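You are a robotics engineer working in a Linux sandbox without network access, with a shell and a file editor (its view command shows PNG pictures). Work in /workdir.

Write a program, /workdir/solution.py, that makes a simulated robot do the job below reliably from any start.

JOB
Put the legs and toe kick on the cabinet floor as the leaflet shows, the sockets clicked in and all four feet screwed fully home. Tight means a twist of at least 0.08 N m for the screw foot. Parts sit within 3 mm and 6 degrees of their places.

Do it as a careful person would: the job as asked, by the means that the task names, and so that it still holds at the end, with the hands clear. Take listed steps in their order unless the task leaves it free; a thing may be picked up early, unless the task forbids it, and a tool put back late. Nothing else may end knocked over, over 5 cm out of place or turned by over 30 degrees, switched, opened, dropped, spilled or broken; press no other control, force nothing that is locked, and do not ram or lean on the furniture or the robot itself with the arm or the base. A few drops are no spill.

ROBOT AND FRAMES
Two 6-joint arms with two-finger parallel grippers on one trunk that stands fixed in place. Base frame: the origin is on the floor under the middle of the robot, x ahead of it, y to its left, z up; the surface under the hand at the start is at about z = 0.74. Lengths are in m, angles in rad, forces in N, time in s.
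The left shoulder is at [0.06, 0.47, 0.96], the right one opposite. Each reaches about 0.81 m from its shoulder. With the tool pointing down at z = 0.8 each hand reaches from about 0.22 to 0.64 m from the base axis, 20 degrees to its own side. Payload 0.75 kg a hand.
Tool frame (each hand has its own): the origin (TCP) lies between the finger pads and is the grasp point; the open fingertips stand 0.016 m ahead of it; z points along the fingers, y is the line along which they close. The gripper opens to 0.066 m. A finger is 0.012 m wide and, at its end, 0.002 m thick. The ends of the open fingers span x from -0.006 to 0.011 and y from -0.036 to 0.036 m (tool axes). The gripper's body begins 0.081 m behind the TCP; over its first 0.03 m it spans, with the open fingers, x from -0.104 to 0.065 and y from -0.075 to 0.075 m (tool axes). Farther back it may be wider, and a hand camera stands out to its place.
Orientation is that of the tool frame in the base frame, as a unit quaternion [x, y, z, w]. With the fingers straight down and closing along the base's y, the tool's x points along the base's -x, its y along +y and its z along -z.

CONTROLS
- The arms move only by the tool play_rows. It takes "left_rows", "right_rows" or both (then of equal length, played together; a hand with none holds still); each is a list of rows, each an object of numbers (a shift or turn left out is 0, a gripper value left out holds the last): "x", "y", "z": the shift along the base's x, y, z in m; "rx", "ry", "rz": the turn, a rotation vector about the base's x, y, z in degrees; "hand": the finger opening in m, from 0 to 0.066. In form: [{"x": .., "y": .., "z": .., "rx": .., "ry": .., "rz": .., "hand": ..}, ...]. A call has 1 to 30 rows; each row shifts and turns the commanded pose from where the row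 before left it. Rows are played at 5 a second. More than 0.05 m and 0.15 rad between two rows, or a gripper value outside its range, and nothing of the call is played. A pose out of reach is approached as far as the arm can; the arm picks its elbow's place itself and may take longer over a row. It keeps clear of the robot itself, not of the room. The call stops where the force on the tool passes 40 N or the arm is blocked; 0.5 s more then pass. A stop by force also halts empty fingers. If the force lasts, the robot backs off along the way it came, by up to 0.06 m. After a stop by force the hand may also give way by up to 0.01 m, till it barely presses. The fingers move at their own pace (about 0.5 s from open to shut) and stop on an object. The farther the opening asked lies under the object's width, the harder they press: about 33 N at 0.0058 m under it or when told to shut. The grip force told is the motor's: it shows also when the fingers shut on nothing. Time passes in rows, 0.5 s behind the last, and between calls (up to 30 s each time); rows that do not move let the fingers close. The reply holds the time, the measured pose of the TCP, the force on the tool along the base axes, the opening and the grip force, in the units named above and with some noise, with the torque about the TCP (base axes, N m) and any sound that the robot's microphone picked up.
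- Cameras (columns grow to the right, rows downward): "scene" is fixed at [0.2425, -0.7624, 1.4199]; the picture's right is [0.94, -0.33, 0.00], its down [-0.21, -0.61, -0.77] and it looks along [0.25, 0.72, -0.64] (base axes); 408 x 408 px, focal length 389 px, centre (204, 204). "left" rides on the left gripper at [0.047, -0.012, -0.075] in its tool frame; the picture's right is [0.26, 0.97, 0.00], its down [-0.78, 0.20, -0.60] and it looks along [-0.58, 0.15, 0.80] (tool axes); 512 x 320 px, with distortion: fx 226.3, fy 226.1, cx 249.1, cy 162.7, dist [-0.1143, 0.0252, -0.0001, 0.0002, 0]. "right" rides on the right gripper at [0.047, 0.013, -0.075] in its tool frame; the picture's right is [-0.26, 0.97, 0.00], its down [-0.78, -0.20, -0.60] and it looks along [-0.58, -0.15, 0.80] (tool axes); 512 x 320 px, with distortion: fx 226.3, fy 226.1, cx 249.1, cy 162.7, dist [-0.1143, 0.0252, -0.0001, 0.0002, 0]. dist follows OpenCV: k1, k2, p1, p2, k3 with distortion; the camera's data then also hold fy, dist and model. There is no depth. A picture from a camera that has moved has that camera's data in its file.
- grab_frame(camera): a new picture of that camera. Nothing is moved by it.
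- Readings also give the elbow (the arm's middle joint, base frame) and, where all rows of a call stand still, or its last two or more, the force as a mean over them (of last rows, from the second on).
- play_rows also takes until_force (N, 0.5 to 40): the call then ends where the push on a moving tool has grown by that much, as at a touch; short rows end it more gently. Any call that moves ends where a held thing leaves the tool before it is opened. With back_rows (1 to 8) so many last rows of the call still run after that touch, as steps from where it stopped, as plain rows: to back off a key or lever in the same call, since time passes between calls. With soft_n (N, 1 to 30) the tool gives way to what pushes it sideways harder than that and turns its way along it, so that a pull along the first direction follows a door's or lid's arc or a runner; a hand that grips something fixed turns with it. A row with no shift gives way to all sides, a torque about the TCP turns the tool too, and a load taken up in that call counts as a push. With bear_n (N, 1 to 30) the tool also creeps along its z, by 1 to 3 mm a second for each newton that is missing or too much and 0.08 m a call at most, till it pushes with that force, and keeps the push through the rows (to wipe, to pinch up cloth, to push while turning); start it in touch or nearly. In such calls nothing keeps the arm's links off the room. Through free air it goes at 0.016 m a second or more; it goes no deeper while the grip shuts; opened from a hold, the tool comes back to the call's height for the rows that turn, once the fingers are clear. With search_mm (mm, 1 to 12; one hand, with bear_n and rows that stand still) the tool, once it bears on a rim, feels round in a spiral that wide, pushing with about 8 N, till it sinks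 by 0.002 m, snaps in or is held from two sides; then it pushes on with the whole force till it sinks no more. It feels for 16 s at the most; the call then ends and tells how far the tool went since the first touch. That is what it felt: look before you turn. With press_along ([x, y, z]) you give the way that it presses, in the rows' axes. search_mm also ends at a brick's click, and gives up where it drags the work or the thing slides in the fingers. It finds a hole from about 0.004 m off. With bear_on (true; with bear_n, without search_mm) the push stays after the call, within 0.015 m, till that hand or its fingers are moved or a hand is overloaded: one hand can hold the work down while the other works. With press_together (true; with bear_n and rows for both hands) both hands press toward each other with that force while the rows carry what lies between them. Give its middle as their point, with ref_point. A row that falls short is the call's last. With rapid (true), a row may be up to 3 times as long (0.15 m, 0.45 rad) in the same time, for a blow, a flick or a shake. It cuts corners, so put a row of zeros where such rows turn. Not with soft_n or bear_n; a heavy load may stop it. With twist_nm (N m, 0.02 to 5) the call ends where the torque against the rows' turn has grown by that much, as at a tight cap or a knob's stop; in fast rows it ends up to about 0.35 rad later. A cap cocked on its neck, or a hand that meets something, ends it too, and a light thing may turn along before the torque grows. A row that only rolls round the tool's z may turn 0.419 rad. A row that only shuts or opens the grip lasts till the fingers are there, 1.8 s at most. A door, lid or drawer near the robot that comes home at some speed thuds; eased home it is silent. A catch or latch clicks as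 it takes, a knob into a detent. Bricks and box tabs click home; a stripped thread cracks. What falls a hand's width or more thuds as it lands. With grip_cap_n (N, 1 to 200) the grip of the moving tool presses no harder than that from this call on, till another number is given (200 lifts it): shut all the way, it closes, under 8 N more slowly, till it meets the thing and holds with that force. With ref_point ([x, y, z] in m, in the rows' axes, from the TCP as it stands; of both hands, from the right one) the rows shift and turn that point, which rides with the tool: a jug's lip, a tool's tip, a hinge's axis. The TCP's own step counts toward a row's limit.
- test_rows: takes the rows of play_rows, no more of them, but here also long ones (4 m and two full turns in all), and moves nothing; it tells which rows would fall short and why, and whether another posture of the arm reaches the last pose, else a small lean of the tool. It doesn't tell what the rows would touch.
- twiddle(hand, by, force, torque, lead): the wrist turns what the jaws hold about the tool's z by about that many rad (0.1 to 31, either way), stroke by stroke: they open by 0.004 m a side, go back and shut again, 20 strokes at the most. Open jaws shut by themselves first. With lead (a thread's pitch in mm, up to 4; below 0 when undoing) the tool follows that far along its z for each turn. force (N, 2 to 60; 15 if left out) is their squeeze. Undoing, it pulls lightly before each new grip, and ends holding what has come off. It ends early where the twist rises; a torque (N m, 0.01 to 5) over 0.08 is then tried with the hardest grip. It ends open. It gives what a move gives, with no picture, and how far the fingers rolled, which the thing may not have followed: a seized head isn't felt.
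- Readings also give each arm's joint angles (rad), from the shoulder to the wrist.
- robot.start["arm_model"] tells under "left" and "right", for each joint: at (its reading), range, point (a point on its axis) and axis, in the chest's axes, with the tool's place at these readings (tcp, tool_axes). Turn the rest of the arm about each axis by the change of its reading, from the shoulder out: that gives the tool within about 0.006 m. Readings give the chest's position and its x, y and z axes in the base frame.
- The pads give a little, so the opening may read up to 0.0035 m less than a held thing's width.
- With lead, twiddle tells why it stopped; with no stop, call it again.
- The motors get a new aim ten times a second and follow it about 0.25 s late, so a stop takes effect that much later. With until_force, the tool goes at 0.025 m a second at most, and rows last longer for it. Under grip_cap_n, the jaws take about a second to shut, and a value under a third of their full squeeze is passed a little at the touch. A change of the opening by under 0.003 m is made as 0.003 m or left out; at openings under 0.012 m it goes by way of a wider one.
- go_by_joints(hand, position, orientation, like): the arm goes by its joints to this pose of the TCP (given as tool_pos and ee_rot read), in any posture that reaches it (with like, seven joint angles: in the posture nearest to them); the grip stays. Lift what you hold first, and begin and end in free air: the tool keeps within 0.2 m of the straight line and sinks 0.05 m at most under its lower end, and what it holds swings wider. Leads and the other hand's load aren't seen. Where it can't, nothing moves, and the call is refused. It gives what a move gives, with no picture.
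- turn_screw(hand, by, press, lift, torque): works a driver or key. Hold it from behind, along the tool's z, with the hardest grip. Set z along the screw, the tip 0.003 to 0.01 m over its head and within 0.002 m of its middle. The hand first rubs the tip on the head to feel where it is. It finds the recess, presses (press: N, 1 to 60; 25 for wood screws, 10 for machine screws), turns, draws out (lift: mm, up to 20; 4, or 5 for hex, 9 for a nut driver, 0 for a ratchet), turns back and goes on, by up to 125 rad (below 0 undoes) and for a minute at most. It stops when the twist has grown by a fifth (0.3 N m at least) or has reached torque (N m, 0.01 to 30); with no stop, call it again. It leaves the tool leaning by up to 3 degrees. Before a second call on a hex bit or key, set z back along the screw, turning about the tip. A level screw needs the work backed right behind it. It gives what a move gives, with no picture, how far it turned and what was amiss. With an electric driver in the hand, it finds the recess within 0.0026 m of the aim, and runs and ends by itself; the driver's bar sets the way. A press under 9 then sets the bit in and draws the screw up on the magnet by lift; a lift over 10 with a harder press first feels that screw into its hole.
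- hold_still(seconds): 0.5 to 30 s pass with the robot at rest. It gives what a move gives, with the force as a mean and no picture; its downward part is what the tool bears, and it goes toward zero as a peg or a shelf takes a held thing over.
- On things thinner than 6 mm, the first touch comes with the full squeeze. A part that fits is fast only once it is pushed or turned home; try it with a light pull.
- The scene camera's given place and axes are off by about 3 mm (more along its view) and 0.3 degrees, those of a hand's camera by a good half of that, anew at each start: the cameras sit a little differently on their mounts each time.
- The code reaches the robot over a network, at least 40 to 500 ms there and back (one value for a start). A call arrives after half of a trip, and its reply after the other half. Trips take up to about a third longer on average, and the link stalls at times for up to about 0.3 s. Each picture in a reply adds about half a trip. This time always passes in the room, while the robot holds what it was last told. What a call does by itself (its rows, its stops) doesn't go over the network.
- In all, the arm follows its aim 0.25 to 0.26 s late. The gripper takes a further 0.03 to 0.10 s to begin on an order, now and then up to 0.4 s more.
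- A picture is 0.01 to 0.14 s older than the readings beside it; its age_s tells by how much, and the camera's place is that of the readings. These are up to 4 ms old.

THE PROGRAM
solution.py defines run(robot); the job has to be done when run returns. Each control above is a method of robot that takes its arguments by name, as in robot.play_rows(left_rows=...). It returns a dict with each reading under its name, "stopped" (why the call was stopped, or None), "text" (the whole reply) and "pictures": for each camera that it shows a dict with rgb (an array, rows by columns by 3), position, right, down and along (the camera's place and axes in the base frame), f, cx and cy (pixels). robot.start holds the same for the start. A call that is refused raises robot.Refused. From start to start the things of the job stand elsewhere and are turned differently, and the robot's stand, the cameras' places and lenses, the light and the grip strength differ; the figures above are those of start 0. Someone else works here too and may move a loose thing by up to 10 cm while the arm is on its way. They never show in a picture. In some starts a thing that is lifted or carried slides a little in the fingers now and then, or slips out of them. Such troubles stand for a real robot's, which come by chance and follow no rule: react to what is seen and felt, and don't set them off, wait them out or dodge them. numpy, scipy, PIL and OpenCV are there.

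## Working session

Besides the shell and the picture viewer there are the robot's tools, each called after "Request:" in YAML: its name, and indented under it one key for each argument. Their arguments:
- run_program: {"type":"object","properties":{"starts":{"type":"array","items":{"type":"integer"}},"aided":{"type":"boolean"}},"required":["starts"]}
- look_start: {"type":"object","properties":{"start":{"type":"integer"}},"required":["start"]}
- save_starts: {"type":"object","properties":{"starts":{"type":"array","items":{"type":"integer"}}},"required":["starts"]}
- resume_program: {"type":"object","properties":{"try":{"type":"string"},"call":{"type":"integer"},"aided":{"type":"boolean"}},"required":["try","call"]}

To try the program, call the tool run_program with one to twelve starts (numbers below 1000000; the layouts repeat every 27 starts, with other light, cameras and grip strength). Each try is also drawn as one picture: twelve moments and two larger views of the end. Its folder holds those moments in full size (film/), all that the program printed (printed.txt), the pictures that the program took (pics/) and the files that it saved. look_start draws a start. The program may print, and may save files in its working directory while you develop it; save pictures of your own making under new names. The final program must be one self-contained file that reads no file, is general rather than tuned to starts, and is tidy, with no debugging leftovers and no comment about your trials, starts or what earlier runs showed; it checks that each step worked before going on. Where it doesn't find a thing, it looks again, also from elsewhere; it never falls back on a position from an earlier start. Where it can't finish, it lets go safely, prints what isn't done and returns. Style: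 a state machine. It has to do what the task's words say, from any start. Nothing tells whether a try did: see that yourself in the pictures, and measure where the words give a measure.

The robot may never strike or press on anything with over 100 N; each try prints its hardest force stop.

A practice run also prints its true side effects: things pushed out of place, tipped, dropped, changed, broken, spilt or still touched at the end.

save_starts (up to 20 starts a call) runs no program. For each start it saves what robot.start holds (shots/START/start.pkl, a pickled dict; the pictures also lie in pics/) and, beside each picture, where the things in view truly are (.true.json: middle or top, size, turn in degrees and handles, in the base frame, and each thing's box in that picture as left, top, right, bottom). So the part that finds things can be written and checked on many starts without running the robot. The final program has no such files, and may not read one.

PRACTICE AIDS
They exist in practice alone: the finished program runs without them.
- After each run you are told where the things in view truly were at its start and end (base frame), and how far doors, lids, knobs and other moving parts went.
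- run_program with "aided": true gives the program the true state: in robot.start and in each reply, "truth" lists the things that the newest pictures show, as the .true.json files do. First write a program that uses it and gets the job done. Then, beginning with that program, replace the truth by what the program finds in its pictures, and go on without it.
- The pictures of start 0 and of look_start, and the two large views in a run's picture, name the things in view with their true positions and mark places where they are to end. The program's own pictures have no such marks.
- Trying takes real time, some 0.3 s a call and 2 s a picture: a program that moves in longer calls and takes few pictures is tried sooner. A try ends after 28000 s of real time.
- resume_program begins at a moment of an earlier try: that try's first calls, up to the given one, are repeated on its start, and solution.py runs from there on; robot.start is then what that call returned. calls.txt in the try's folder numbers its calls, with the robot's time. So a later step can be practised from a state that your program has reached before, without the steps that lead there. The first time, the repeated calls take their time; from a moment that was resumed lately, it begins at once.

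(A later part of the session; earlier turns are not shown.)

```bash
cd /workdir && cat src/10_geometry.py src/20_shapes.py
```

```text
"""Fit four sockets, four legs, the toe kick and four screw feet to the cabinet floor.

The hand cameras find the things, and the floor's known outline serves to calibrate the arms.
A state machine (class Job) then works through the leaflet's steps and checks each of them.
Units are metres, radians and newtons; poses are in the base frame unless named otherwise.
"""
from contextlib import suppress
from enum import Enum, auto
from functools import lru_cache, partial
from itertools import islice, product

import cv2
import numpy as np
from scipy.optimize import least_squares
from scipy.spatial.transform import Rotation

TABLE = 0.74
UP = np.array([0.0, 0.0, 1.0])
DOWN = np.diag([-1.0, 1.0, -1.0])


class Trouble(Exception):
    """A step did not work; the state machine takes stock and tries again."""


# ---------------------------------------------------------------- poses

def rot_x(angle):
    c, s = np.cos(angle), np.sin(angle)
    return np.array([[1, 0, 0], [0, c, -s], [0, s, c]])


def rot_y(angle):
    c, s = np.cos(angle), np.sin(angle)
    return np.array([[c, 0, s], [0, 1, 0], [-s, 0, c]])


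def rot_z(angle):
    c, s = np.cos(angle), np.sin(angle)
    return np.array([[c, -s, 0], [s, c, 0], [0, 0, 1]])


def matrix_of(turn):
    return cv2.Rodrigues(np.array(turn, float))[0]


def turn_of(matrix):
    return Rotation.from_matrix(matrix).as_rotvec()


def length(vectors):
    return np.linalg.norm(vectors, axis=-1)


def unit(vectors):
    return vectors / np.maximum(length(vectors), 1e-12)[..., None]


def wrap(angle):
    return (angle + np.pi) % (2 * np.pi) - np.pi


def circle(count):
    """Level unit vectors, evenly spread."""
    angles = np.arange(count) * 2 * np.pi / count
    return np.c_[np.cos(angles), np.sin(angles), np.zeros(count)]


def both_ways(values):
    return np.union1d(values, np.negative(values))


def lattice(*axes):
    """All combinations of the values given for each coordinate."""
    return np.stack(np.meshgrid(*axes, indexing="ij"), -1).reshape(-1, len(axes)).astype(float)


class Pose:
    """A place p and an orientation R; `pose @ x` carries another pose or points along."""

    def __init__(self, p, R=np.eye(3)):
        self.p, self.R = np.array(p, float), R

    def __matmul__(self, other):
        if isinstance(other, Pose):
            return Pose(self @ other.p, self.R @ other.R)
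        return np.asarray(other) @ self.R.T + self.p

    @property
    def inverse(self):
        return Pose(-self.R.T @ self.p, self.R.T)

    @property
    def yaw(self):
        return np.arctan2(self.R[1, 0], self.R[0, 0])

    @property
    def lean(self):
        """Angle between the own z axis and the vertical."""
        return np.arccos(np.clip(self.R[2, 2], -1, 1))

    def shifted(self, shift):
        return Pose(self.p + shift, self.R)

    def nudged(self, twist):
        """Shifted by twist[:3] and turned about its own origin by twist[3:]."""
        return Pose(self.p + twist[:3], matrix_of(twist[3:]) @ self.R)

    def way_to(self, other):
        return np.r_[other.p - self.p, turn_of(other.R @ self.R.T)]


def upright(x, y, z=TABLE, yaw=0.0):
    return Pose([x, y, z], rot_z(yaw))


def level(pose):
    return upright(*pose.p[:2], yaw=pose.yaw)


def stands(pose):
    return pose.lean < 0.001


# ---------------------------------------------------------------- shapes

class Cylinder:
    def __init__(self, radius, low, high, x=0.0, y=0.0):
        self.radius, self.half = radius, (high - low) / 2
        self.middle = np.array([x, y, (low + high) / 2])
        levels = np.linspace(-self.half, self.half, 2 + int(self.half / 0.008))
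        self.skin = np.vstack([self.middle + circle(16) * radius + z * UP for z in levels])

    def shifted(self, shift):
        x, y, z = self.middle + shift
        return Cylinder(self.radius, z - self.half, z + self.half, x, y)

    def distance(self, points):
        d = points - self.middle
        return box_distance(np.stack([length(d[..., :2]) - self.radius, abs(d[..., 2]) - self.half], -1))

    def crossed(self, eye, rays):
        """Which of the rays from the eye meet the solid."""
        eye = eye - self.middle
        square = (rays[:, :2] ** 2).sum(1) + 1e-18
        nearest = -(rays[:, :2] @ eye[:2]) / square
        room = nearest ** 2 - (eye[:2] @ eye[:2] - self.radius ** 2) / square
        chord = np.sqrt(np.maximum(room, 0))
        caps = (np.array([[-self.half], [self.half]]) - eye[2]) / (rays[:, 2] + 1e-12)
        return np.maximum(nearest - chord, caps.min(0)) < np.minimum(nearest + chord, caps.max(0))

    def edges(self, eye):
        """Points of the silhouette, their tangents and directions that lead out of the solid."""
        eye, around, found = eye - self.middle, circle(48), []
        for sign in (-1, 1):
            rim = around * self.radius + sign * self.half * UP
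            keep = (around @ eye > self.radius) != (sign * eye[2] > self.half)
            found.append((rim[keep], np.cross(UP, around[keep]), around[keep] + sign * UP))
        if length(eye[:2]) > 1.05 * self.radius:
            levels = np.arange(0.002 - self.half, self.half - 0.001, 0.003)[:, None]
            for sign in (-1, 1):
                out = rot_z(sign * np.arccos(self.radius / length(eye[:2]))) @ unit(eye * [1, 1, 0])
                side = out * self.radius + levels * UP
                found.append((side, 0 * side + UP, 0 * side + out))
        points, tangents, outward = map(np.vstack, zip(*found))
        return points + self.middle, tangents, outward


class Box:
    def __init__(self, low, high):
        self.middle, self.half = np.add(low, high) / 2, np.subtract(high, low) / 2
        self.skin = self.middle + lattice(*[np.linspace(-h, h, 2 + int(h / 0.01)) for h in self.half])

    def distance(self, points):
        return box_distance(abs(points - self.middle) - self.half)

    def crossed(self, eye, rays):
        walls = (np.array([-self.half, self.half])[:, None] + self.middle - eye) / (rays + 1e-12)
        return walls.min(0).max(1) < walls.max(0).min(1)

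    def edges(self, eye, faces=(1,)):
        """The edges of which the eye sees so many faces: 1 for the silhouette, 2 for the creases."""
        eye, axes, found = eye - self.middle, np.eye(3), []
        for along, first, second in product(range(3), (-1, 1), (-1, 1)):
            i, j = (along + 1) % 3, (along + 2) % 3
            if sum([first * eye[i] > self.half[i], second * eye[j] > self.half[j]]) in faces:
                out = first * axes[i] + second * axes[j]
                steps = np.arange(0.003 - self.half[along], self.half[along] - 0.002, 0.004)[:, None]
                edge = out * self.half + steps * axes[along]
                found.append((edge, 0 * edge + axes[along], 0 * edge + out))
        points, tangents, outward = map(np.vstack, zip(*found))
        return points + self.middle, tangents, outward


def box_distance(beyond):
    """Signed distance, from how far a point lies beyond each pair of faces."""
    return length(np.maximum(beyond, 0)) + np.minimum(beyond.max(-1), 0)


def across(eye, points, tangents, outward):
    """For edge points, the outward direction square to both the edge and the line of sight."""
    normals = unit(np.cross(tangents, points - eye))
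    return np.where((normals * outward).sum(1, keepdims=True) < 0, -normals, normals)


class Shape:
    """A union of boxes and upright cylinders, with its origin at the bottom."""

    def __init__(self, name, pieces, grip_width=0.0, ribs=0.0):
        self.name, self.pieces, self.grip_width = name, pieces, grip_width
        self.ribs = ribs   # how far the true outline strays from that of the pieces
        self.skin = np.vstack([piece.skin for piece in pieces])
        self.height = self.skin[:, 2].max()
        self.radius = length(self.skin[:, :2]).max()

    def distance(self, points):
        return np.min([piece.distance(points) for piece in self.pieces], 0)

    def covers(self, eye, points):
        return np.any([piece.crossed(eye, points - eye) for piece in self.pieces], 0)

    def outline(self, eye):
        """The silhouette as seen from the eye: points and outward normals."""
        points, tangents, outward = map(np.vstack, zip(*[piece.edges(eye) for piece in self.pieces]))
        normals = across(eye, points, tangents, outward)
        free = ~self.covers(eye, points + 0.0007 * normals)
        return points[free], normals[free]


HOLES = np.array([[-0.11, -0.05, 0], [0.11, -0.05, 0], [-0.11, 0.08, 0], [0.11, 0.08, 0]])
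FLOOR_HALF = np.array([0.152, 0.12, 0.0])
FLOOR_THICKNESS = 0.018
HOLE_RADIUS = 0.0146


class FloorShape(Shape):
    """The floor, told by the edges of its top face and of the black pieces on it; its FRONT edge lies toward -y."""

    def __init__(self, black=()):
        super().__init__("cabinet floor", [Box(-FLOOR_HALF, FLOOR_HALF + FLOOR_THICKNESS * UP)])
        self.black = black and Shape("fittings", black)
        points, outward = [], []
        for sign in (-1, 1):
            for side, out in ((lattice(np.arange(-0.146, 0.147, 0.004), [sign * FLOOR_HALF[1]], [0]), [0, sign, 0]),
                              (lattice([sign * FLOOR_HALF[0]], np.arange(-0.114, 0.115, 0.004), [0]), [sign, 0, 0])):
                points.append(side)
                outward.append(0 * side + out)
        for hole in HOLES:
            points.append(hole + HOLE_RADIUS * circle(32))
            outward.append(-circle(32))
        self.rim, self.outward = np.vstack(points) + FLOOR_THICKNESS * UP, np.vstack(outward)

    def outline(self, eye):
        """Points and normals that lead from light to dark."""
        normals = across(eye, self.rim, np.cross(UP, self.outward), self.outward)
        if not self.black:
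            return self.rim, normals
        free = ~self.black.covers(eye, self.rim + 0.003 * normals) & ~self.black.covers(eye, self.rim)
        points, outward = self.black.outline(eye)
        return np.vstack([self.rim[free], points]), np.vstack([normals[free], -outward])


class Part(Shape):
    """A small round part: (radius, low, high) steps along its axis, and a bore in its top."""

    def __init__(self, name, steps, bore, grip_height, ribs=0.0):
        super().__init__(name, [Cylinder(*step) for step in steps], 2 * steps[-1][0], ribs)
        self.bore, self.grip_height = bore, grip_height

    def outline(self, eye):
        points, normals = super().outline(eye)
        if self.bore and eye[2] > self.height:
            rim = self.bore * circle(32) + self.height * UP
            points = np.vstack([points, rim])
            normals = np.vstack([normals, across(eye, rim, np.cross(UP, circle(32)), circle(32))])
        return points, normals


class Board(Shape):
    """The toe kick's board alone, told by all of its edges."""

    def outline(self, eye):
        edges = self.pieces[0].edges(eye, faces=(1, 2))
        free = ~RINGS.covers(eye, edges[0])
        return edges[0][free], across(eye, *edges)[free]


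class Rings(Shape):
    """The toe kick's rings alone, as far as they are clear of the board."""

    def outline(self, eye):
        points, normals = super().outline(eye)
        free = (points[:, 1] > 0.02) & ((eye[1] > 0) | ~BOARD.covers(eye, points + 0.001 * normals))
        return points[free], normals[free]


class Taper:
    """The hull between two sets of corners; it only serves as something that moves."""

    def __init__(self, first, second):
        self.skin = np.linspace(first, second, 7).reshape(-1, 3)


def fingers(opening):
    """Blade and knuckle of both fingers, in the tool frame."""
    def section(half_width, inner, outer, z, sign):
        return lattice([-half_width, 0, half_width], sign * (opening / 2 + np.array([inner, outer])), [z])

    return [Taper(section(*first, sign), section(*second, sign)) for sign in (-1, 1) for first, second in (
        ((0.0065, 0.0005, 0.0027, 0.0172), (0.021, 0.002, 0.021, -0.045)),
        ((0.027, 0.002, 0.024, -0.046), (0.027, 0.002, 0.024, -0.08)))]


@lru_cache
def hand_shape(opening):
    return Shape("hand", fingers(opening) + [
        Box([-0.025, -0.075, -0.1], [0.025, 0.075, -0.078]), Box([0.03, -0.035, -0.095], [0.065, 0.035, -0.072]),
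        Box([-0.104, -0.025, -0.14], [-0.03, 0.025, -0.095]), Box([-0.04, -0.029, -0.23], [0.04, 0.029, -0.1])])


class Thing:
    """A shape at a pose."""

    def __init__(self, shape, pose):
        self.shape, self.pose = shape, pose

    @property
    def skin(self):
        return self.pose @ self.shape.skin

    def distance(self, points):
        return self.shape.distance(self.pose.inverse @ points)


RING_OFFSET, RING_LOW, RING_HIGH = 0.0365, 0.044, 0.058

FLOOR = FloorShape()
SOCKET = Part("socket", [(0.014, 0, 0.010), (0.028, 0.010, 0.015), (0.020, 0.015, 0.041)], 0.0165, 0.040)
LEG = Part("leg", [(0.016, 0, 0.085)], 0.0125, 0.070)
FOOT = Part("foot", [(0.011, 0, 0.018), (0.0224, 0.018, 0.034)], 0, 0.033, ribs=0.0013)
PARTS = (SOCKET, LEG, FOOT)
BOARD = Board("board", [Box([-0.152, -0.006, 0], [0.152, 0.006, 0.082])])
RINGS = Rings("ring", [Cylinder(0.0215, RING_LOW, RING_HIGH, x, RING_OFFSET) for x in HOLES[:2, 0]], 0.043)
KICK = Shape("toe kick", BOARD.pieces + RINGS.pieces, 0.012)

# Where each kind of part ends up, over its hole in the floor's frame, and how deep it goes in.
SEAT_HEIGHT = {SOCKET: 0.008, LEG: 0.023, FOOT: 0.099}
SEAT_DEPTH = {SOCKET: 0.010, LEG: 0.026, FOOT: 0.009}
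THREAD_LENGTH, THREAD_TURN = 0.009, 6 * np.pi
KICK_SEAT = Pose([0, HOLES[0, 1] - RING_OFFSET, FLOOR_THICKNESS])
KICK_RISE = SEAT_HEIGHT[LEG] + LEG.height - FLOOR_THICKNESS - RING_LOW   # where its rings leave the legs
RING_MOUTHS = np.array([[x, RING_OFFSET, RING_LOW] for x in HOLES[:2, 0]])
```

```bash
cd /workdir && cat src/80_job.py; cat dev/harness.py
```

```text
# ---------------------------------------------------------------- the state machine

class State(Enum):
    CALIBRATE = auto()
    SOCKETS = auto()
    LEGS = auto()
    KICK = auto()
    FEET = auto()
    CHECK = auto()
    RECOVER = auto()
    GIVE_UP = auto()
    DONE = auto()


class Job(Worker):
    """Each state's method does one piece of work and returns the next state."""

    MOST_TROUBLES, MOST_STEPS = 14, 90

    def __init__(self, robot):
        super().__init__(robot)
        self.state, self.troubles, self.steps = State.CALIBRATE, 0, 0

    def run(self):
        while self.state is not State.DONE:
            self.step()

    def step(self):
        handler = getattr(self, "on_" + self.state.name.lower())
        self.steps += 1
        try:
            self.state = handler()
        except Exception as trouble:   # also a refused call, or a picture that nothing can be made of
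            print(f"{self.state.name}: {trouble}")
            self.troubles += 1
            self.state = State.RECOVER
        if self.state is not State.DONE and (self.troubles > self.MOST_TROUBLES or self.steps > self.MOST_STEPS):
            self.state = State.GIVE_UP

    def next_stage(self):
        """The first of the leaflet's steps that is not finished."""
        scene = self.scene
        for unfinished, state in ((scene.open_holes(SOCKET), State.SOCKETS), (scene.open_holes(LEG), State.LEGS),
                                  (not scene.kick_down, State.KICK), (len(scene.tight) < 4, State.FEET)):
            if unfinished:
                return state
        return State.CHECK

    def on_calibrate(self):
        self.take_stock(self.calibrate())
        return self.next_stage()

    def on_sockets(self):
        self.work_on(SOCKET)
        return self.next_stage()

    def on_legs(self):
        self.work_on(LEG)
        return self.next_stage()

    def on_kick(self):
        if self.scene.kick_hung:
            self.check_kick()
        elif self.scene.kick is None:
            raise Trouble("the toe kick is not found")
        elif not self.bring_floor_near():
            plan = plan_hanging(self.scene, hanging_grasps(self.scene, self.arms), self.scene.kick.pose)
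            if plan is None:
                self.stage_kick()
            else:
                _, arm, grasp = plan
                self.pick_kick(arm, grasp, grasp)
                self.hang_kick(arm)
        return self.next_stage()

    def on_feet(self):
        loose = [hole for hole in range(4) if (FOOT, hole) in self.scene.placed and hole not in self.scene.tight]
        if loose:
            self.screw(self.arm_for(loose[0]), loose[0])
        else:
            self.work_on(FOOT)
        return self.next_stage()

    def on_check(self):
        """Look over the finished work and take the hands away."""
        scene = self.scene
        for arm in sorted(self.arms, key=lambda arm: abs(arm.pose.p[1])):
            self.use(arm)
            views = self.watch(arm)
            for hole in range(4):
                if self.arm_for(hole) is arm and not self.is_home(views, hole):
                    scene.tight.remove(hole)
            self.park(arm)
        if len(scene.tight) < 4:
            raise Trouble("a foot is not fully home")
        return State.DONE

    def on_recover(self):
        for arm in self.arms:
            self.free_hand(arm)
        if self.scene.floor is None:
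            return State.CALIBRATE
        self.take_stock()
        return self.next_stage()

    def on_give_up(self):
        """Set down what is held, take the hands away and tell what is left to do."""
        for arm, action in product(self.arms, (self.free_hand, self.lay_down, self.park)):
            with suppress(Exception):
                action(arm)
        scene = self.scene
        left = [f"{len(scene.open_holes(part))} {part.name}(s) not in place" for part in PARTS if scene.open_holes(part)]
        left += ["toe kick not in place"] * (not scene.kick_down)
        left += [f"{4 - len(scene.tight)} foot(s) not tight"] * (len(scene.tight) < 4)
        print("Not done:", ", ".join(left or ["the last look over the work"]))
        return State.DONE

    # ------------------------------------------------------------ choosing what to do

    def free_hand(self, arm):
        """Get a hand away from the work, empty; what it carries goes back to where it was taken."""
        if not arm.carried:
            if arm.pose.p[2] < TABLE + 0.2:
                self.let_go(arm)
            return arm.engage()
        arm.move(over(arm.pose, 0.02), step=0.008, rest=1)
        if arm.carried.shape is KICK:
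            return self.stand_kick(arm, self.origin[1])
        return self.set_down(arm, *self.origin, checked=False)

    def lay_down(self, arm):
        """Lower what a hand still holds on to whatever is under it."""
        if arm.carried:
            arm.lower(over(arm.pose, TABLE - (arm.pose @ arm.body)[:, 2].min()), np.zeros(3))
            self.let_go(arm)

    def arm_for(self, hole):
        return min(self.arms, key=lambda arm: reach_to(arm, self.scene.floor.pose @ HOLES[hole]))

    def work_on(self, part):
        """Put in one part of a kind, or do what has to come first."""
        scene = self.scene
        spots = {hole: scene.floor.pose @ HOLES[hole] for hole in scene.open_holes(part)}
        holes = [hole for hole, spot in spots.items() if reach_to(self.arm_for(hole), spot) < EASY_REACH + 0.01]
        if (part is not SOCKET or not holes) and self.bring_floor_near():
            return None
        loose = [thing for thing in scene.loose if thing.shape is part]
        if not loose:
            raise Trouble(f"a {part.name} is not found")
        pairs = sorted(product(loose, holes or spots), key=lambda pair: length(pair[0].pose.p - spots[pair[1]]))
        for thing, hole in pairs:
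            arm = self.arm_for(hole)
            cost, tool = best_turn(arm, thing.pose, part_grasp(part), scene.things(but=thing))
            if cost < 2:
                self.pick(arm, thing, tool)
                return self.insert(arm, hole)
        for thing, hole in pairs:
            plan = plan_move(scene, self.arms, thing, self.arm_for(hole), spots[hole])
            if plan:
                return self.move_part(thing, *plan)
        if self.bring_floor_near():
            return None
        for thing in loose:
            blockers, room = in_the_way(scene, self.arms, thing)
            if blockers:
                return self.move_aside(blockers, room)
        raise Trouble(f"no {part.name} can be reached")

    def bring_floor_near(self):
        """Do one thing toward having all holes in easy reach; False if they already are."""
        scene = self.scene
        if worst_reach(self.arms, scene.floor.pose) < EASY_REACH + 0.01:
            return False
        way, blockers = plan_floor(scene, self.arms)
        if blockers:
            self.move_aside(blockers, [Thing(FLOOR, pose) for pose in way[::-2]])
            return True
        handle = way and plan_handle(scene, self.arms, way)
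        if not handle:
            raise Trouble("the cabinet floor cannot be brought into reach")
        self.lead_floor(*handle, way)
        return True

    def move_aside(self, blockers, keep_out):
        for thing in blockers:
            plan = thing.shape is not KICK and plan_move(self.scene, self.arms, thing, keep_out=keep_out)
            if plan:
                return self.move_part(thing, *plan)
        if self.scene.kick not in blockers:
            raise Trouble("a part that is in the way cannot be moved")
        return self.stage_kick(keep_out)

    def stage_kick(self, keep_out=()):
        """Bring the toe kick toward a place where a hand can take it by its middle, or make room for that.

        A far toe kick is drawn by its end or taken aslant; where it stands square, it may be in
        the rack, which lets it lean only a little.
        """
        scene = self.scene
        standing = stands(scene.kick.pose)
        square = standing and abs(wrap(scene.kick.pose.yaw + np.pi / 2)) < 0.05
        for leans in ((0, 5), (0, 5, 12, 18, 25, 32, 40)):
            picks = kick_picks(scene, self.arms, (0, 0.025, 0.045, 0.06), leans)
            slide = standing and plan_kick_slide(scene, kick_picks(scene, self.arms, [0.147], leans))
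            if (picks or slide) if square else (picks and picks[0][0] < STRAINED):
                break
        if slide and (not picks or slide[0] < picks[0][0]):
            lane = [Thing(KICK, pose) for pose in slide[-1][::-3]]
            blockers = [thing for thing in scene.loose if gap(thing.skin + 0.02 * UP, lane) < 0.008]
            return self.move_aside(blockers, lane) if blockers else self.slide_kick(*slide[1:])
        if not picks and not standing:
            picks = ring_picks(scene, self.arms)
        plan = picks and plan_kick_move(scene, self.arms, picks, keep_out)
        if not plan:
            raise Trouble("the toe kick cannot be brought into reach")
        arm, grasp, held, place, blockers = plan
        if blockers:
            return self.move_aside(blockers, [Thing(KICK, place)])
        self.pick_kick(arm, grasp, held)
        return self.stand_kick(arm, place)


def run(robot):
    Job(robot).run()


# ================================================================ development harness
import pickle as _pk, time as _time, os as _os, traceback as _tb
np.set_printoptions(precision=1, suppress=True, linewidth=200)
_SH = {"cabinet floor": FLOOR, "socket": SOCKET, "leg": LEG, "foot": FOOT, "toe kick": KICK}
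_TN = {"socket": "leg socket", "leg": "cabinet leg", "foot": "screw foot", "toe kick": "toe kick", "cabinet floor": "cabinet floor"}
_LOG = open("log.txt", "w")
_print = print
_depth = [0]


def L(*a):
    _print("  " * _depth[0] + " ".join(str(x) for x in a), file=_LOG, flush=True)


def print(*a):
    _print(*a); L("PRINT", *a)
    import sys
    if sys.exc_info()[0] not in (None, Trouble): L(_tb.format_exc()); _print("  BUG", sys.exc_info()[0].__name__)


class Proxy:
    def __init__(s, robot, n=0):
        s.r, s.start, s.Refused, s.n, s.truth, s.clock = robot, robot.start, robot.Refused, n, robot.start.get("truth"), 0
        s.f = open("log.pkl", "wb"); _pk.dump(("start", n, {}, dict(robot.start)), s.f)

    def __getattr__(s, name):
        def call(**k):
            drop = False
            if DROP and name == "play_rows":
                arm = s.job.arms["right_rows" in k]; rows = k[arm.name + "_rows"]
                if not hasattr(s, "left"):
                    s.left = int(np.random.default_rng(int(s.start["pictures"]["scene"]["rgb"].sum()) + s.n // 1000).integers(*DROP))
                if arm.carried and arm.carried.shape is KICK and s.left >= 0:
                    if s.left < len(rows):
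                        rows = rows[:s.left + 2] + [{}] * 3; rows[s.left] = dict(rows[s.left], hand=0.03); rows[-2] = dict(hand=0.0)
                        k = {arm.name + "_rows": rows}; drop = True; L("PRINT forced drop")
                        s.left = -1
                    else: s.left -= len(rows)
            try:
                rep = getattr(s.r, name)(**k)
                if drop: rep = dict(rep, stopped="dropped", **{arm.name + "_opening": 0.0})
            except s.Refused as e:
                L("REFUSED", name, e); raise
            s.n += 1; s.clock = rep.get("clock", s.clock)
            if rep.get("truth"): s.truth = rep["truth"]
            _pk.dump((name, s.n, k, dict(rep)), s.f); s.f.flush()
            extra = [l for l in rep["text"].split("\n") if "heard" in l or "short" in l or "reach" in l]
            if name != "grab_frame":
                a = "left" if "left_rows" in k or k.get("hand") == "left" else "right"
                rows = k.get(a + "_rows", [])
                if VERBOSE or rep["stopped"] or extra:
                    L("#%d t%.0f" % (s.n, s.clock), a[0], len(rows), {x: y for x, y in k.items() if "rows" not in x and name == "play_rows"} or "", "p", np.array(rep[a + "_tool_pos"]) * 1e3,
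                      "F", np.array(rep.get(a + "_mean force", rep[a + "_contact_force"])), "M", np.array(rep[a + "_moment"]) * 100,
                      "o%.1f" % (rep[a + "_opening"] * 1e3), rep["stopped"] or "", *extra)
            else:
                s.pic = s.n
            return rep
        return call


def _P(p): return None if p is None else (p.p, p.R)
def _T(t): return None if t is None else (t.shape.name, _P(t.pose))
def _t(d): return None if d is None else Thing(_SH[d[0]], Pose(*d[1]))


def export(job):
    sc = job.scene
    return dict(state=job.state.name, table=sc.table and (sc.table.middle-sc.table.half,sc.table.middle+sc.table.half), origin=job.origin and [_P(p) for p in job.origin], floor=_T(sc.floor), kick=_T(sc.kick), rack=sc.rack and _P(sc.rack.pose), loose=[_T(t) for t in sc.loose],
                placed=[(p.name, h) for p, h in sc.placed], tight=set(sc.tight), hung=sc.kick_hung, down=sc.kick_down, turned=list(sc.turned),
                arms=[dict(errors=a.chain.errors, mat=a.mat, carried=_T(a.carried), q=a.q, opening=a.opening, mount=_P(a.mount), aim=a.aim, lead=a.lead, adrift=a.adrift) for a in job.arms])


def restore(job, d):
    sc = job.scene; sc.table = Box(*(d.get("table") or ([.25,-.6,0],[1,.6,2]))); job.origin = d.get("origin") and tuple(p and Pose(*p) for p in d["origin"])
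    job.state = State[d["state"]]; sc.floor, sc.kick, sc.loose = _t(d["floor"]), _t(d["kick"]), [_t(t) for t in d["loose"]]
    sc.rack = d["rack"] and Thing(Shape("rack", [Box([0, -0.16, 0], [0.09, 0.16, 0.03])]), Pose(*d["rack"]))
    sc.placed = {(_SH[n], h) for n, h in d["placed"]}; sc.tight = set(d.get("tight", ())); sc.kick_hung = d["hung"]; sc.kick_down = d.get("down", d["hung"]); sc.turned = d.get("turned", [0.0] * 4)
    for a, e in zip(job.arms, d["arms"]):
        a.chain = Chain(a.side, e["errors"]); a.mat, a.carried, a.q, a.opening, a.mount, a.aim, a.lead = e["mat"], _t(e["carried"]), e["q"], e["opening"], Pose(*e["mount"]), e["aim"], e["lead"]; a.adrift = e.get("adrift", True)


def _fmt(x):
    if isinstance(x, Arm): return x.name[0].upper()
    if isinstance(x, Thing): return "%s@%s" % (x.shape.name, _fmt(x.pose))
    if isinstance(x, Pose): return "<%s y%.1f l%.1f>" % (x.p * 1e3, np.degrees(x.yaw), np.degrees(min(x.lean, np.pi - x.lean)))
    if isinstance(x, Shape): return x.name
    if isinstance(x, Fit): return "%s share %.2f n %d" % (_fmt(x.pose), x.share, x.count)
    if isinstance(x, View): return "view"
    if isinstance(x, np.ndarray): return str(x * 1e3)
    if isinstance(x, (list, tuple)): return "[%d]" % len(x) if len(x) > 4 else "[" + ",".join(map(_fmt, x)) + "]"
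    if isinstance(x, float): return '%.1f' % (x * 1e3)
    return str(x)


def _traced(owner, name, quiet=False):
    get, put = (owner.__getitem__, owner.__setitem__) if isinstance(owner, dict) else (lambda n: getattr(owner, n), lambda n, v: setattr(owner, n, v))
    try: f = get(name)
    except (KeyError, AttributeError): return

    def g(*a, **k):
        if not quiet: L(">", name, *[_fmt(x) for x in a if not isinstance(x, Worker)], "#%d" % _PX.n)
        _depth[0] += 1
        try:
            r = f(*a, **k)
        finally:
            _depth[0] -= 1
        if r is not None or quiet: L("  =" if not quiet else "=" + name + "#%d" % _PX.n, _fmt(r))
        return r
    put(name, g)


for _n in TRACED: _traced(Job, _n)
for _n in QUIET: _traced(globals(), _n, True); _traced(Arm, _n, True)


def run(robot):
    global _PX
    d = None
    if RESUME:
        n, d = [c for c in _pk.load(open("/workdir/runs/%s/ck.pkl" % RESUME[0], "rb")) if c[0] == RESUME[1]][-1]
        if "pictures" not in robot.start or len(robot.start["pictures"]) < 3:
            robot.start["pictures"] = load_start(RESUME[0])["pictures"]
    _PX = Proxy(robot, RESUME[1] if RESUME else 0)
    job, cks, t0 = Job(_PX), [], _time.process_time()
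    _PX.job = job
    if d: restore(job, d)
    while job.state is not State.DONE:
        cks.append((_PX.n, export(job))); _pk.dump(cks, open("ck.pkl", "wb"))
        L("STEP", job.state.name, "call", _PX.n, "t%.0f cpu%.0f" % (_PX.clock, _time.process_time() - t0))
        if STOP(job): break
        try:
            job.step()
        except Exception:
            L(_tb.format_exc()); raise
    L("END call", _PX.n, "t%.0f cpu%.0f" % (_PX.clock, _time.process_time() - t0))
    _print("troubles", job.troubles, "calls", _PX.n)


def load_start(name):
    return _pk.load(open("/workdir/runs/%s/log.pkl" % name, "rb"))[3]
```

```bash
cd /workdir && cat src/70_skills.py
```

```text
# ---------------------------------------------------------------- skills

# Looks at the floor for the calibration: height, tilt, spin, lean.
FLOOR_LOOKS = ((1.05, 10, 0), (1.02, 15, 75), (1.0, 25, 150), (0.94, 0, 30), (0.92, 25, 0), (0.98, 10, -20, 20),
               (1.02, 15, -75), (1.0, 25, -150))
# Looks at an arm's own half of the table: spot, height, tilt, spin.
TABLE_LOOKS = (((0.42, 0.03), 1.05, 10, 0), ((0.62, 0.12), 1.03, 10, -45), ((0.64, 0.30), 1.02, 0, 0),
               ((0.62, 0.44), 1.02, 0, 50), ((0.40, 0.42), 1.04, -15, 0), ((0.38, 0.28), 1.02, 0, 60))
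OTHER_LOOKS = (((0.66, 0.0), 1.02, 20, 20), ((0.70, 0.22), 1.0, 10, 70), ((0.56, 0.50), 1.02, 0, -70),
               ((0.32, 0.50), 1.02, -10, -60), ((0.30, 0.12), 1.02, 0, 90))
TABLE_SPOTS = lattice(np.arange(0.2, 0.8, 0.004), np.arange(-0.62, 0.62, 0.004), [TABLE])
FLOOR_DOUBT = (0.004, 0.004, 0.001, 0.004, 0.004, 0.02)
# Offsets to try in turn where a thing does not go in.
SEARCH = [0.0004 * max(n - 1, 0) * rot_z(2.4 * n)[0] for n in range(8)]
KICK_SLANT = 0.07
ROLL_RANGE = 2.8
SCREWING_HEIGHT = FOOT.height + 0.002
TIGHT = 0.1


class Worker:
    """The two arms, the scene as they know it, and what they can do in it."""

    def __init__(self, robot):
        self.robot, self.scene = robot, Scene()
        self.arms = [Arm(robot, "left"), Arm(robot, "right")]
        self.origin = None   # poses of the tool and of the carried thing when that was taken

    # ------------------------------------------------------------ getting about

    def other(self, arm):
        return self.arms[arm is self.arms[0]]

    def travel(self, arm, goal, opening=OPEN):
        """Take a hand and its load to a pose, clear of all known things."""
        things = self.scene.things() if self.scene.floor else []
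        for _ in range(5):
            if arm.adrift:
                arm.engage()
            path = route(arm, goal, things, 0.016 if arm.carried else 0.03)
            if not arm.follow(path, rest=1, hand=None if arm.carried else opening):
                return
        raise Trouble(f"the {arm.name} arm is held up")

    def park(self, arm):
        rest = arm.stance(np.array([0.3, 0.42 * arm.side, 1.02]))
        if length(arm.pose.p - rest.p) > 0.06:
            self.travel(arm, rest)

    def use(self, arm):
        self.park(self.other(arm))

    def approach(self, arm, tool):
        """The last way down to a grasp."""
        arm.move(over(tool, 0.012), step=0.012)
        arm.move(tool, step=0.006, rest=1)
        if arm.settle(tool, within=0.0015) > 0.004:
            raise Trouble(f"the {arm.name} hand did not get to its grasp")

    def grip(self, arm, shape, tool):
        """Go to a grasp and shut the fingers; if they catch on something wider, try a little higher."""
        opening = arm.opening
        for rise in (0, 0.004):
            self.approach(arm, over(tool, rise))
            arm.set_fingers(0.0)
            if abs(arm.opening - shape.grip_width) < 0.004:
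                return
            if arm.opening < shape.grip_width:
                break
            arm.set_fingers(min(opening, OPEN))
        raise Trouble(f"the {arm.name} hand missed the {shape.name}")

    def let_go(self, arm):
        arm.carried = None
        arm.set_fingers(KICK_OPENING if arm.opening < 0.02 else OPEN)
        path = next(filter(None, (arm.line(arm.pose, over(arm.pose, HOVER * share)) for share in (1, 0.6, 0.3))), [])
        arm.follow(path, rest=1)

    # ------------------------------------------------------------ looking

    def look(self, arm):
        return View(arm, self.robot.grab_frame(camera=arm.name)["pictures"][arm.name])

    def look_round(self, looks):
        views = []
        for arm in sorted(self.arms, key=lambda arm: abs(arm.pose.p[1])):
            self.use(arm)
            for (x, y), *angles in looks:
                self.travel(arm, arm.viewpoint((x, y * arm.side), *angles))
                views.append(self.look(arm))
        return views

    def calibrate(self):
        """Look at the floor in many postures and work out the errors of both arms."""
        sightings, floor = [], None
        for arm in self.arms:
            self.use(arm)
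            for number, angles in enumerate(FLOOR_LOOKS):
                target = [0.41, 0, 0] if floor is None else floor.p
                self.travel(arm, arm.viewpoint(target + 0.03 * arm.side * np.array([0, 1, 0]), *angles))
                view = self.look(arm)
                guess = floor if sightings and sightings[-1][0].arm is arm else spot_floor([view])
                fit = fit_floor(view, guess)
                if fit.share > 0.7 and fit.count > 60:
                    sightings.append((view, fit))
                    floor = calibrate(self.arms, sightings, guess if floor is None else floor)
            if sum(view.arm is arm for view, _ in sightings) < len(FLOOR_LOOKS) - 2:
                raise Trouble("the cabinet floor was not seen well")
        views = [view for view, _ in sightings]
        for view in views:
            view.update()
        self.scene.floor = Thing(FLOOR, floor)
        behind = (floor @ FLOOR.skin)[:, 0].max()
        self.scene.rack = Thing(Shape("rack", [Box([0, -0.16, 0], [0.09, 0.16, 0.03])]), upright(behind + 0.002, floor.p[1]))
        return views

    def take_stock(self, views=()):
        """Find the floor, the toe kick and all loose parts; what is missing is sought from elsewhere."""
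        views = list(views)
        for looks in (TABLE_LOOKS, OTHER_LOOKS):
            views += self.look_round(looks)
            if self.read_scene(views):
                return

    def read_scene(self, views):
        """Bring the scene up to date from these pictures; tells whether everything was found."""
        scene = self.scene
        scene.table = scene.table or spot_table(views)
        for guess in (lambda: scene.floor.pose, lambda: spot_floor(views)):
            scene.floor.pose = guess()
            sights = floor_sights(views, scene.floor.pose, scene.built(), [])
            fit = Fit(sights, scene.floor.pose, LEVEL_TWISTS, (0.01, 0.01, 0.05), (8, 5, 3, 2))
            if fit.share > 0.55:
                scene.floor.pose = fit.pose
                break
        else:
            return False
        complete, scene.kick, scene.loose = True, None, []
        if not scene.kick_hung and not scene.open_holes(LEG):
            scene.kick_hung = spot_hung_kick(scene.floor.pose @ KICK_SEAT, views) is not None
        if not scene.kick_hung:
            pose = spot_kick(views, scene.built())
            scene.kick, complete = pose and Thing(KICK, pose), pose is not None
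        for (below, part), hole in product(zip(PARTS, PARTS[1:]), range(4)):
            if (below, hole) in scene.placed and spot_parts(part, views, [], scene.mounted(part, hole).pose.p[None], 1):
                scene.placed.add((part, hole))
        in_holes = [scene.mounted(SOCKET, hole).pose.p + 0.004 * UP for hole in scene.open_holes(SOCKET)]
        others, spots = scene.built() + scene.movable(), np.vstack([scene.supports(TABLE_SPOTS)] + in_holes)
        for part in PARTS:
            wanted = len(scene.open_holes(part))
            found = spot_parts(part, views, others, spots, wanted)
            scene.loose += found
            complete &= len(found) == wanted
        return complete

    def see_floor(self, view):
        """The floor's pose as this view has it, which is what counts for the hand that took it."""
        scene = self.scene
        fit = fit_floor(view, scene.floor.pose, scene.built(), scene.movable(), FLOOR_DOUBT)
        if fit.share < 0.6 or fit.count < 25:
            raise Trouble("the cabinet floor is not where it was")
        scene.floor.pose = level(fit.pose)
        return fit.pose

    def see_carried(self, view):
        carried = view.arm.carried
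        pose = fit_carried(view, carried)
        if pose is None:
            raise Trouble(f"the {carried.shape.name} sits badly in the hand")
        carried.pose = pose

    def check_surroundings(self, view, place):
        """Make sure that no unknown part stands near a place."""
        spots = self.scene.supports(place + lattice(*[np.arange(-0.06, 0.061, 0.004)] * 2, [0]))
        for part in PARTS:
            if spot_parts(part, [view], self.scene.built() + self.scene.movable(), spots, 1):
                raise Trouble(f"a {part.name} has been moved")

    # ------------------------------------------------------------ small parts

    def pick(self, arm, thing, tool):
        scene, grasp = self.scene, thing.pose.inverse @ tool
        self.use(arm)
        for _ in range(3):
            self.travel(arm, lookout(thing.pose @ grasp))
            view, others = self.look(arm), scene.built() + scene.movable(but=thing)
            spots = thing.pose.p + lattice(*[np.arange(-0.024, 0.025, 0.002)] * 2, [0])
            found = spot_parts(thing.shape, [view], others, spots, 1, least=0.2)
            if not found:
                raise Trouble(f"the {thing.shape.name} is not where it was")
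            moved, thing.pose = length(found[0].pose.p - thing.pose.p), found[0].pose
            if moved < 0.008:
                break
            if effort(arm, thing.pose @ grasp, OPEN, scene.things(but=thing)) == np.inf:
                raise Trouble(f"the {thing.shape.name} needs another grasp")
        self.check_surroundings(view, thing.pose.p)
        if grasp.R[2, 2] > -0.95:
            self.travel(arm, over(thing.pose @ grasp, 0.03))
        self.grip(arm, thing.shape, thing.pose @ grasp)
        scene.loose.remove(thing)
        arm.carried = Thing(thing.shape, arm.pose.inverse @ thing.pose)
        self.origin = thing.pose @ grasp, thing.pose
        arm.move(over(arm.pose, 0.02), step=0.01)

    def presenting(self, arm, place):
        """The tool pose that stands the carried part at a place, turned no more than needed."""
        part = arm.pose @ arm.carried.pose
        return Pose(place.p, matrix_of(np.cross(part.R[:, 2], place.R[:, 2])) @ part.R) @ arm.carried.pose.inverse

    def set_down(self, arm, tool, place, checked=True):
        self.travel(arm, over(tool, 0.02))
        view = self.look(arm)
        if checked:
            self.see_carried(view)
            view.cover(Thing(arm.carried.shape, view.tool @ arm.carried.pose))
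            self.check_surroundings(view, place.p)
        else:
            arm.carried.pose = fit_carried(view, arm.carried) or arm.carried.pose
        tool, part = self.presenting(arm, place), arm.carried.shape
        arm.move(over(tool, 0.008), step=0.008, rest=1)
        arm.lower(over(tool, -0.003), arm.carried.pose.p)
        self.let_go(arm)
        self.scene.loose.append(Thing(part, place))

    def move_part(self, thing, arm, pick, rest):
        place = Pose((rest @ pick.inverse @ thing.pose).p)
        self.pick(arm, thing, pick)
        self.set_down(arm, rest, place)

    def seating(self, arm, part, hole, grasp):
        """The tool pose that holds a part in its seat, turned so that the camera looks across the floor."""
        scene = self.scene
        cost, tool = best_turn(arm, scene.mounted(part, hole).pose, grasp, scene.things(but_hole=hole),
                               scene.floor.pose.R @ unit(HOLES[hole]))
        if cost == np.inf:
            raise Trouble(f"the seat of a {part.name} is out of reach")
        return tool

    def beside(self, arm, tool):
        """A pose near one over a socket, where a black leg is not seen against the black socket."""
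        poses = [tool @ Pose(shift) for shift in ([-0.05, 0, 0], [0, 0.06, 0], [0, -0.06, 0], [-0.03, 0, -0.09])]
        return max((pose for pose in poses + [tool] if arm.chain.joints(pose, ELBOW_STRETCHED) is not None or pose is tool),
                   key=lambda pose: min(gap(pose @ arm.body, self.scene.things()), 0.02))

    def insert(self, arm, hole):
        """Put the carried part into its seat over a hole; a socket is pressed until it clicks."""
        scene, part = self.scene, arm.carried.shape
        seat, depth = scene.seat(part, hole), SEAT_DEPTH[part]
        above = over(self.seating(arm, part, hole, arm.carried.pose.inverse), depth + 0.018)
        for offset in SEARCH:
            if part is LEG:
                self.travel(arm, self.beside(arm, above))
                self.see_carried(self.look(arm))
            self.travel(arm, above)
            view = self.look(arm)
            if part is not LEG:
                self.see_carried(view)
            view.cover(Thing(part, view.tool @ arm.carried.pose))
            tool, tip = self.presenting(arm, self.see_floor(view) @ seat).shifted(offset), arm.carried.pose.p
            arm.move(over(tool, depth + 0.010), step=0.008, rest=1)
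            arm.settle(over(tool, depth + 0.007), tip, tries=2)
            if self.push_home(arm, tool, arm.lower(tool, tip)):
                break
            arm.press(0)
            arm.move(over(tool, depth + 0.016), step=0.008, rest=1)
        else:
            raise Trouble(f"the {part.name} does not go in")
        arm.press(0)
        scene.placed.add((part, hole))
        self.let_go(arm)
        self.check_seated(arm, part, hole)

    def push_home(self, arm, tool, left):
        """Press the carried part down what is left of its way; tells whether it got there."""
        part = arm.carried.shape
        if part is SOCKET:
            arm.heard = ""
            for force in (10, 18, 25, 31):
                if arm.press(force) or "snap" in arm.heard:
                    break
            return "snap" in arm.heard
        if left > SEAT_DEPTH[part] - 0.004:
            return False
        arm.press(5)
        return arm.pose.p[2] - tool.p[2] < 0.004

    def check_seated(self, arm, part, hole):
        """Look whether a part is in its seat, if need be also from farther off."""
        scene, here = self.scene, arm.pose
        for spin in (None, 0, 70):
            if spin is not None:
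                self.travel(arm, arm.viewpoint(scene.floor.pose @ (0.6 * HOLES[hole]), 1.02, 10, spin))
            view = self.look(arm)
            seat = self.see_floor(view) @ scene.seat(part, hole)
            fit = fit_part(part, seat, [view], scene.built(but_hole=hole), (0.002, 0.002, 0.004))
            if fit.share > 0.42 and length(fit.pose.p - seat.p) < 0.005:
                return None if spin is None else self.travel(arm, here)
        if part is not SOCKET and not scene.turned[hole]:
            scene.placed.remove((part, hole))
        raise Trouble(f"the {part.name} is not in its seat")

    def is_home(self, views, hole):
        """Whether these views, placed true to the floor, show a foot at its full depth."""
        seat = self.scene.mounted(FOOT, hole).pose
        fits = [fit_part(FOOT, over(seat, rise), views, spread=(0.0005, 0.0005, 0.005)) for rise in (0, THREAD_LENGTH)]
        fit = max(fits, key=lambda fit: fit.count)
        return fit.share > 0.35 and abs(fit.pose.p - seat.p)[2] < 0.0035

    def screw(self, arm, hole):
        """Turn a foot home, stroke by stroke. It is pressed down so that its leg does not turn along."""
        scene = self.scene
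        self.use(arm)
        above = over(self.seating(arm, FOOT, hole, part_grasp(FOOT)))
        self.travel(arm, above)
        self.check_seated(arm, FOOT, hole)
        for _ in range(8):
            arm.roll(-ROLL_RANGE)
            seat = scene.mounted(FOOT, hole).pose
            fit = fit_part(FOOT, seat, [self.look(arm)])
            if fit.share < 0.5:
                raise Trouble("a foot is not in its seat")
            shift, lean = (fit.pose.p - seat.p) * [1, 1, 0], matrix_of(np.cross(UP, arm.pose.R[:, 2]))
            scene.floor.pose = scene.floor.pose.shifted(shift)
            self.grip(arm, FOOT, Pose(seat.p + shift + SCREWING_HEIGHT * UP, lean @ arm.pose.R))
            tight = self.stroke(arm, hole)
            self.let_go(arm)
            arm.engage()
            if tight:
                self.travel(arm, above)
                self.check_seated(arm, FOOT, hole)
                scene.tight.add(hole)
                return
        raise Trouble("a foot does not get tight")

    def stroke(self, arm, hole):
        """Turn the gripped foot as far as the wrist goes; tells whether it has become tight."""
        turned, begin = self.scene.turned, arm.q[5]
        stopped = arm.turn_pressing(17 if turned[hole] < THREAD_TURN else 21, [ROLL_RANGE - 0.5], TIGHT)
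        turned[hole] += arm.q[5] - begin
        tight = "torque" in (stopped or "") and turned[hole] > THREAD_TURN - 0.5
        if tight:
            arm.turn_pressing(21, np.linspace(arm.q[5], min(arm.q[5] + 0.6, ROLL_RANGE), 12), 1.25 * TIGHT)
        arm.press(0)
        return tight

    # ------------------------------------------------------------ the floor

    def lead_floor(self, arm, hole, grasp, way):
        """Slide and turn the floor by a socket that is clicked in, for as long as it keeps to the way."""
        scene = self.scene
        self.use(arm)
        self.travel(arm, over(scene.floor.pose @ grasp))
        expected = scene.floor.pose
        seen = self.see_floor(self.look(arm))
        if length(seen.p - expected.p) > 0.01:
            raise Trouble("the cabinet floor has been moved")
        self.grip(arm, SOCKET, seen @ grasp)
        lift = (arm.pose.p[2] + 0.001 - (way[0] @ grasp).p[2]) * UP
        pivot = Pose(HOLES[hole])
        for first in range(0, len(way), 6):
            stopped = arm.follow([arm.chain.solve((pose @ grasp).shifted(lift)) for pose in way[first:first + 6]], rest=2)
            view, expected, fits = self.look(arm), level(arm.pose @ grasp.inverse), []
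            for slip in np.arange(-3, 4) * 0.06:
                scene.floor.pose = expected @ pivot @ Pose([0, 0, 0], rot_z(slip)) @ pivot.inverse
                fits.append(fit_floor(view, scene.floor.pose, scene.built(), spread=FLOOR_DOUBT))
            scene.floor.pose = level(max(fits, key=lambda fit: fit.count).pose)
            if stopped or length(scene.floor.pose.p - expected.p) > 0.015:
                break
        arm.press(0)
        self.let_go(arm)
        self.see_floor(self.look(arm))

    # ------------------------------------------------------------ the toe kick

    def grip_kick(self, arm, grasp):
        scene, kick = self.scene, self.scene.kick
        self.use(arm)
        views = []
        for pose in (arm.viewpoint(kick.pose @ (grasp.p * [0.6, 0, 0]), 0.98, 10, -20), over(kick.pose @ grasp)):
            self.travel(arm, pose, kick_opening(grasp) if views else OPEN)
            views.append(self.look(arm))
            for evidence in (views[-1:], views):
                fit = fit_kick(kick.pose, evidence, scene.built() + scene.loose)
                if fit.share < 0.5:
                    raise Trouble("the toe kick is not where it was")
            kick.pose = fit.pose
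        self.grip(arm, RINGS if by_ring(grasp) else KICK, kick.pose @ grasp)

    def pick_kick(self, arm, grasp, held):
        self.grip_kick(arm, grasp)
        if self.scene.floor.distance(self.scene.kick.pose.p) > 0.02:
            self.origin = None, self.scene.kick.pose
        self.scene.kick, arm.carried = None, Thing(KICK, held.inverse)
        arm.move(over(arm.pose, 0.05), step=0.01)

    def slide_kick(self, arm, grasp, held, way):
        kick = self.scene.kick
        self.grip_kick(arm, grasp)
        slid, rest = (kick.pose @ way[0].inverse @ pose for pose in way[-2:])
        stopped = arm.move(over(arm.pose.shifted(slid.p - kick.pose.p), 0.001), step=0.01, rest=2)
        if held is not grasp:
            arm.move(over(rest @ held, 0.004), step=0.005, rest=1)
            arm.lower(over(rest @ held, -0.008), np.zeros(3))
        kick.pose = level(arm.pose @ held.inverse)
        self.let_go(arm)
        if stopped:
            raise Trouble("the toe kick does not slide")

    def stand_kick(self, arm, place):
        self.origin = tool, _ = place @ arm.carried.pose.inverse, place
        self.travel(arm, over(tool, 0.06))
        arm.move(over(tool, 0.02), step=0.008, rest=1)
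        arm.lower(over(tool, -0.01), arm.carried.pose.p)
        self.let_go(arm)
        self.scene.kick = Thing(KICK, place)

    def watch(self, watcher, held=()):
        """Two views of the front legs from the side, placed true to the floor."""
        scene, views = self.scene, []
        for post in sorted(watching_posts(scene, watcher), key=lambda post: length(post.p - watcher.pose.p)):
            if length(watcher.pose.p - post.p) > 0.02:
                self.travel(watcher, post)
            view = self.look(watcher)
            view.cover(Thing(hand_shape(KICK.grip_width), self.other(watcher).pose))
            floor = fit_floor(view, scene.floor.pose, scene.built(), scene.loose + list(held), FLOOR_DOUBT)
            if floor.share < 0.6:
                raise Trouble("the cabinet floor is not where it was")
            view.pose = scene.floor.pose @ floor.pose.inverse @ view.pose
            views.append(view)
        return views

    def watch_kick(self, arm):
        """The pose of the carried toe kick, as the other hand sees it."""
        swings = [arm.pose @ Pose([0, 0, 0], rot_y(swing)) @ arm.carried.pose for swing in both_ways([0, 0.08, 0.16])]
        fit = fit_raised_kick(swings, self.watch(self.other(arm), [Thing(KICK, arm.pose @ arm.carried.pose)]))
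        if fit.share < 0.5:
            raise Trouble("the toe kick sits badly in the hand")
        arm.carried.pose = arm.pose.inverse @ fit.pose
        return fit.pose

    def hang_kick(self, arm):
        """Lower the carried toe kick over the front legs, aslant, so that its rings go on one by one."""
        scene = self.scene
        seat = scene.floor.pose @ KICK_SEAT
        tops = seat @ RING_MOUTHS + KICK_RISE * UP

        def tool(ring, first):
            """The tool pose that puts a ring's mouth on its leg, the first ring being the lower."""
            R = seat.R @ rot_y(KICK_SLANT * np.sign(RING_MOUTHS[first, 0]))
            return Pose(tops[ring] - R @ RING_MOUTHS[ring], R) @ arm.carried.pose.inverse

        first = reach_to(arm, tops).argmin()
        self.travel(arm, over(tool(first, first), 0.02))
        tries = {0: iter(SEARCH), 1: iter(SEARCH)}
        while not (on := (self.watch_kick(arm) @ RING_MOUTHS - tops)[:, 2] < -0.003).all():
            first = on.argmax() if on.any() else first
            ring = 1 - first if on.any() else first
            offset = next(tries[ring], None)
            if offset is None:
                raise Trouble("the toe kick does not go over the legs")
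            goal, tip = tool(ring, first).shifted(offset), arm.carried.pose @ RING_MOUTHS[ring]
            if (arm.pose @ tip - tops[ring])[2] < 0.004:
                arm.move(over(arm.pose, 0.006), step=0.004, rest=1)
            arm.move(over(goal, 0.009), step=0.008, rest=1)
            arm.settle(over(goal, 0.007), tip, tries=2)
            arm.lower(over(goal, -0.008), tip)
        self.seat_kick(arm)

    def seat_kick(self, arm):
        """Bring the toe kick down its legs; after each look it is set upright and centred anew."""
        scene = self.scene
        seat = scene.floor.pose @ KICK_SEAT
        for _ in range(4):
            goal, height = seat @ arm.carried.pose.inverse, (arm.pose @ arm.carried.pose.p - seat.p)[2]
            arm.move(over(goal, np.clip(height, 0.008, KICK_RISE - 0.02)), step=0.004, rest=1)
            arm.lower(over(goal, -0.003), arm.carried.pose.p, 0.007)
            if kick_miss(seat, self.watch_kick(arm)) < 0.0018:
                break
        arm.press(5)
        arm.press(0)
        scene.kick_hung = True
        self.let_go(arm)

    def check_kick(self):
        """Look whether the toe kick is all the way down its legs; if not, take it again and seat it."""
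        scene = self.scene
        seat = scene.floor.pose @ KICK_SEAT
        watcher = min(self.arms, key=lambda arm: min(length(post.p - arm.pose.p) for post in watching_posts(scene, arm)))
        self.use(watcher)
        pose = spot_hung_kick(seat, self.watch(watcher))
        if pose is None:
            scene.kick_hung = False
            raise Trouble("the toe kick is not on the legs")
        scene.kick_down = kick_miss(seat, pose) < 0.0026
        if not scene.kick_down:
            (_, arm, grasp), local = hanging_grasps(scene, self.arms)[0], scene.floor.pose.inverse @ pose
            self.use(arm)
            self.travel(arm, over(pose @ grasp), KICK_OPENING)
            self.grip(arm, KICK, self.see_floor(self.look(arm)) @ local @ grasp)
            scene.kick_hung, arm.carried = False, Thing(KICK, grasp.inverse)
            self.seat_kick(arm)
```

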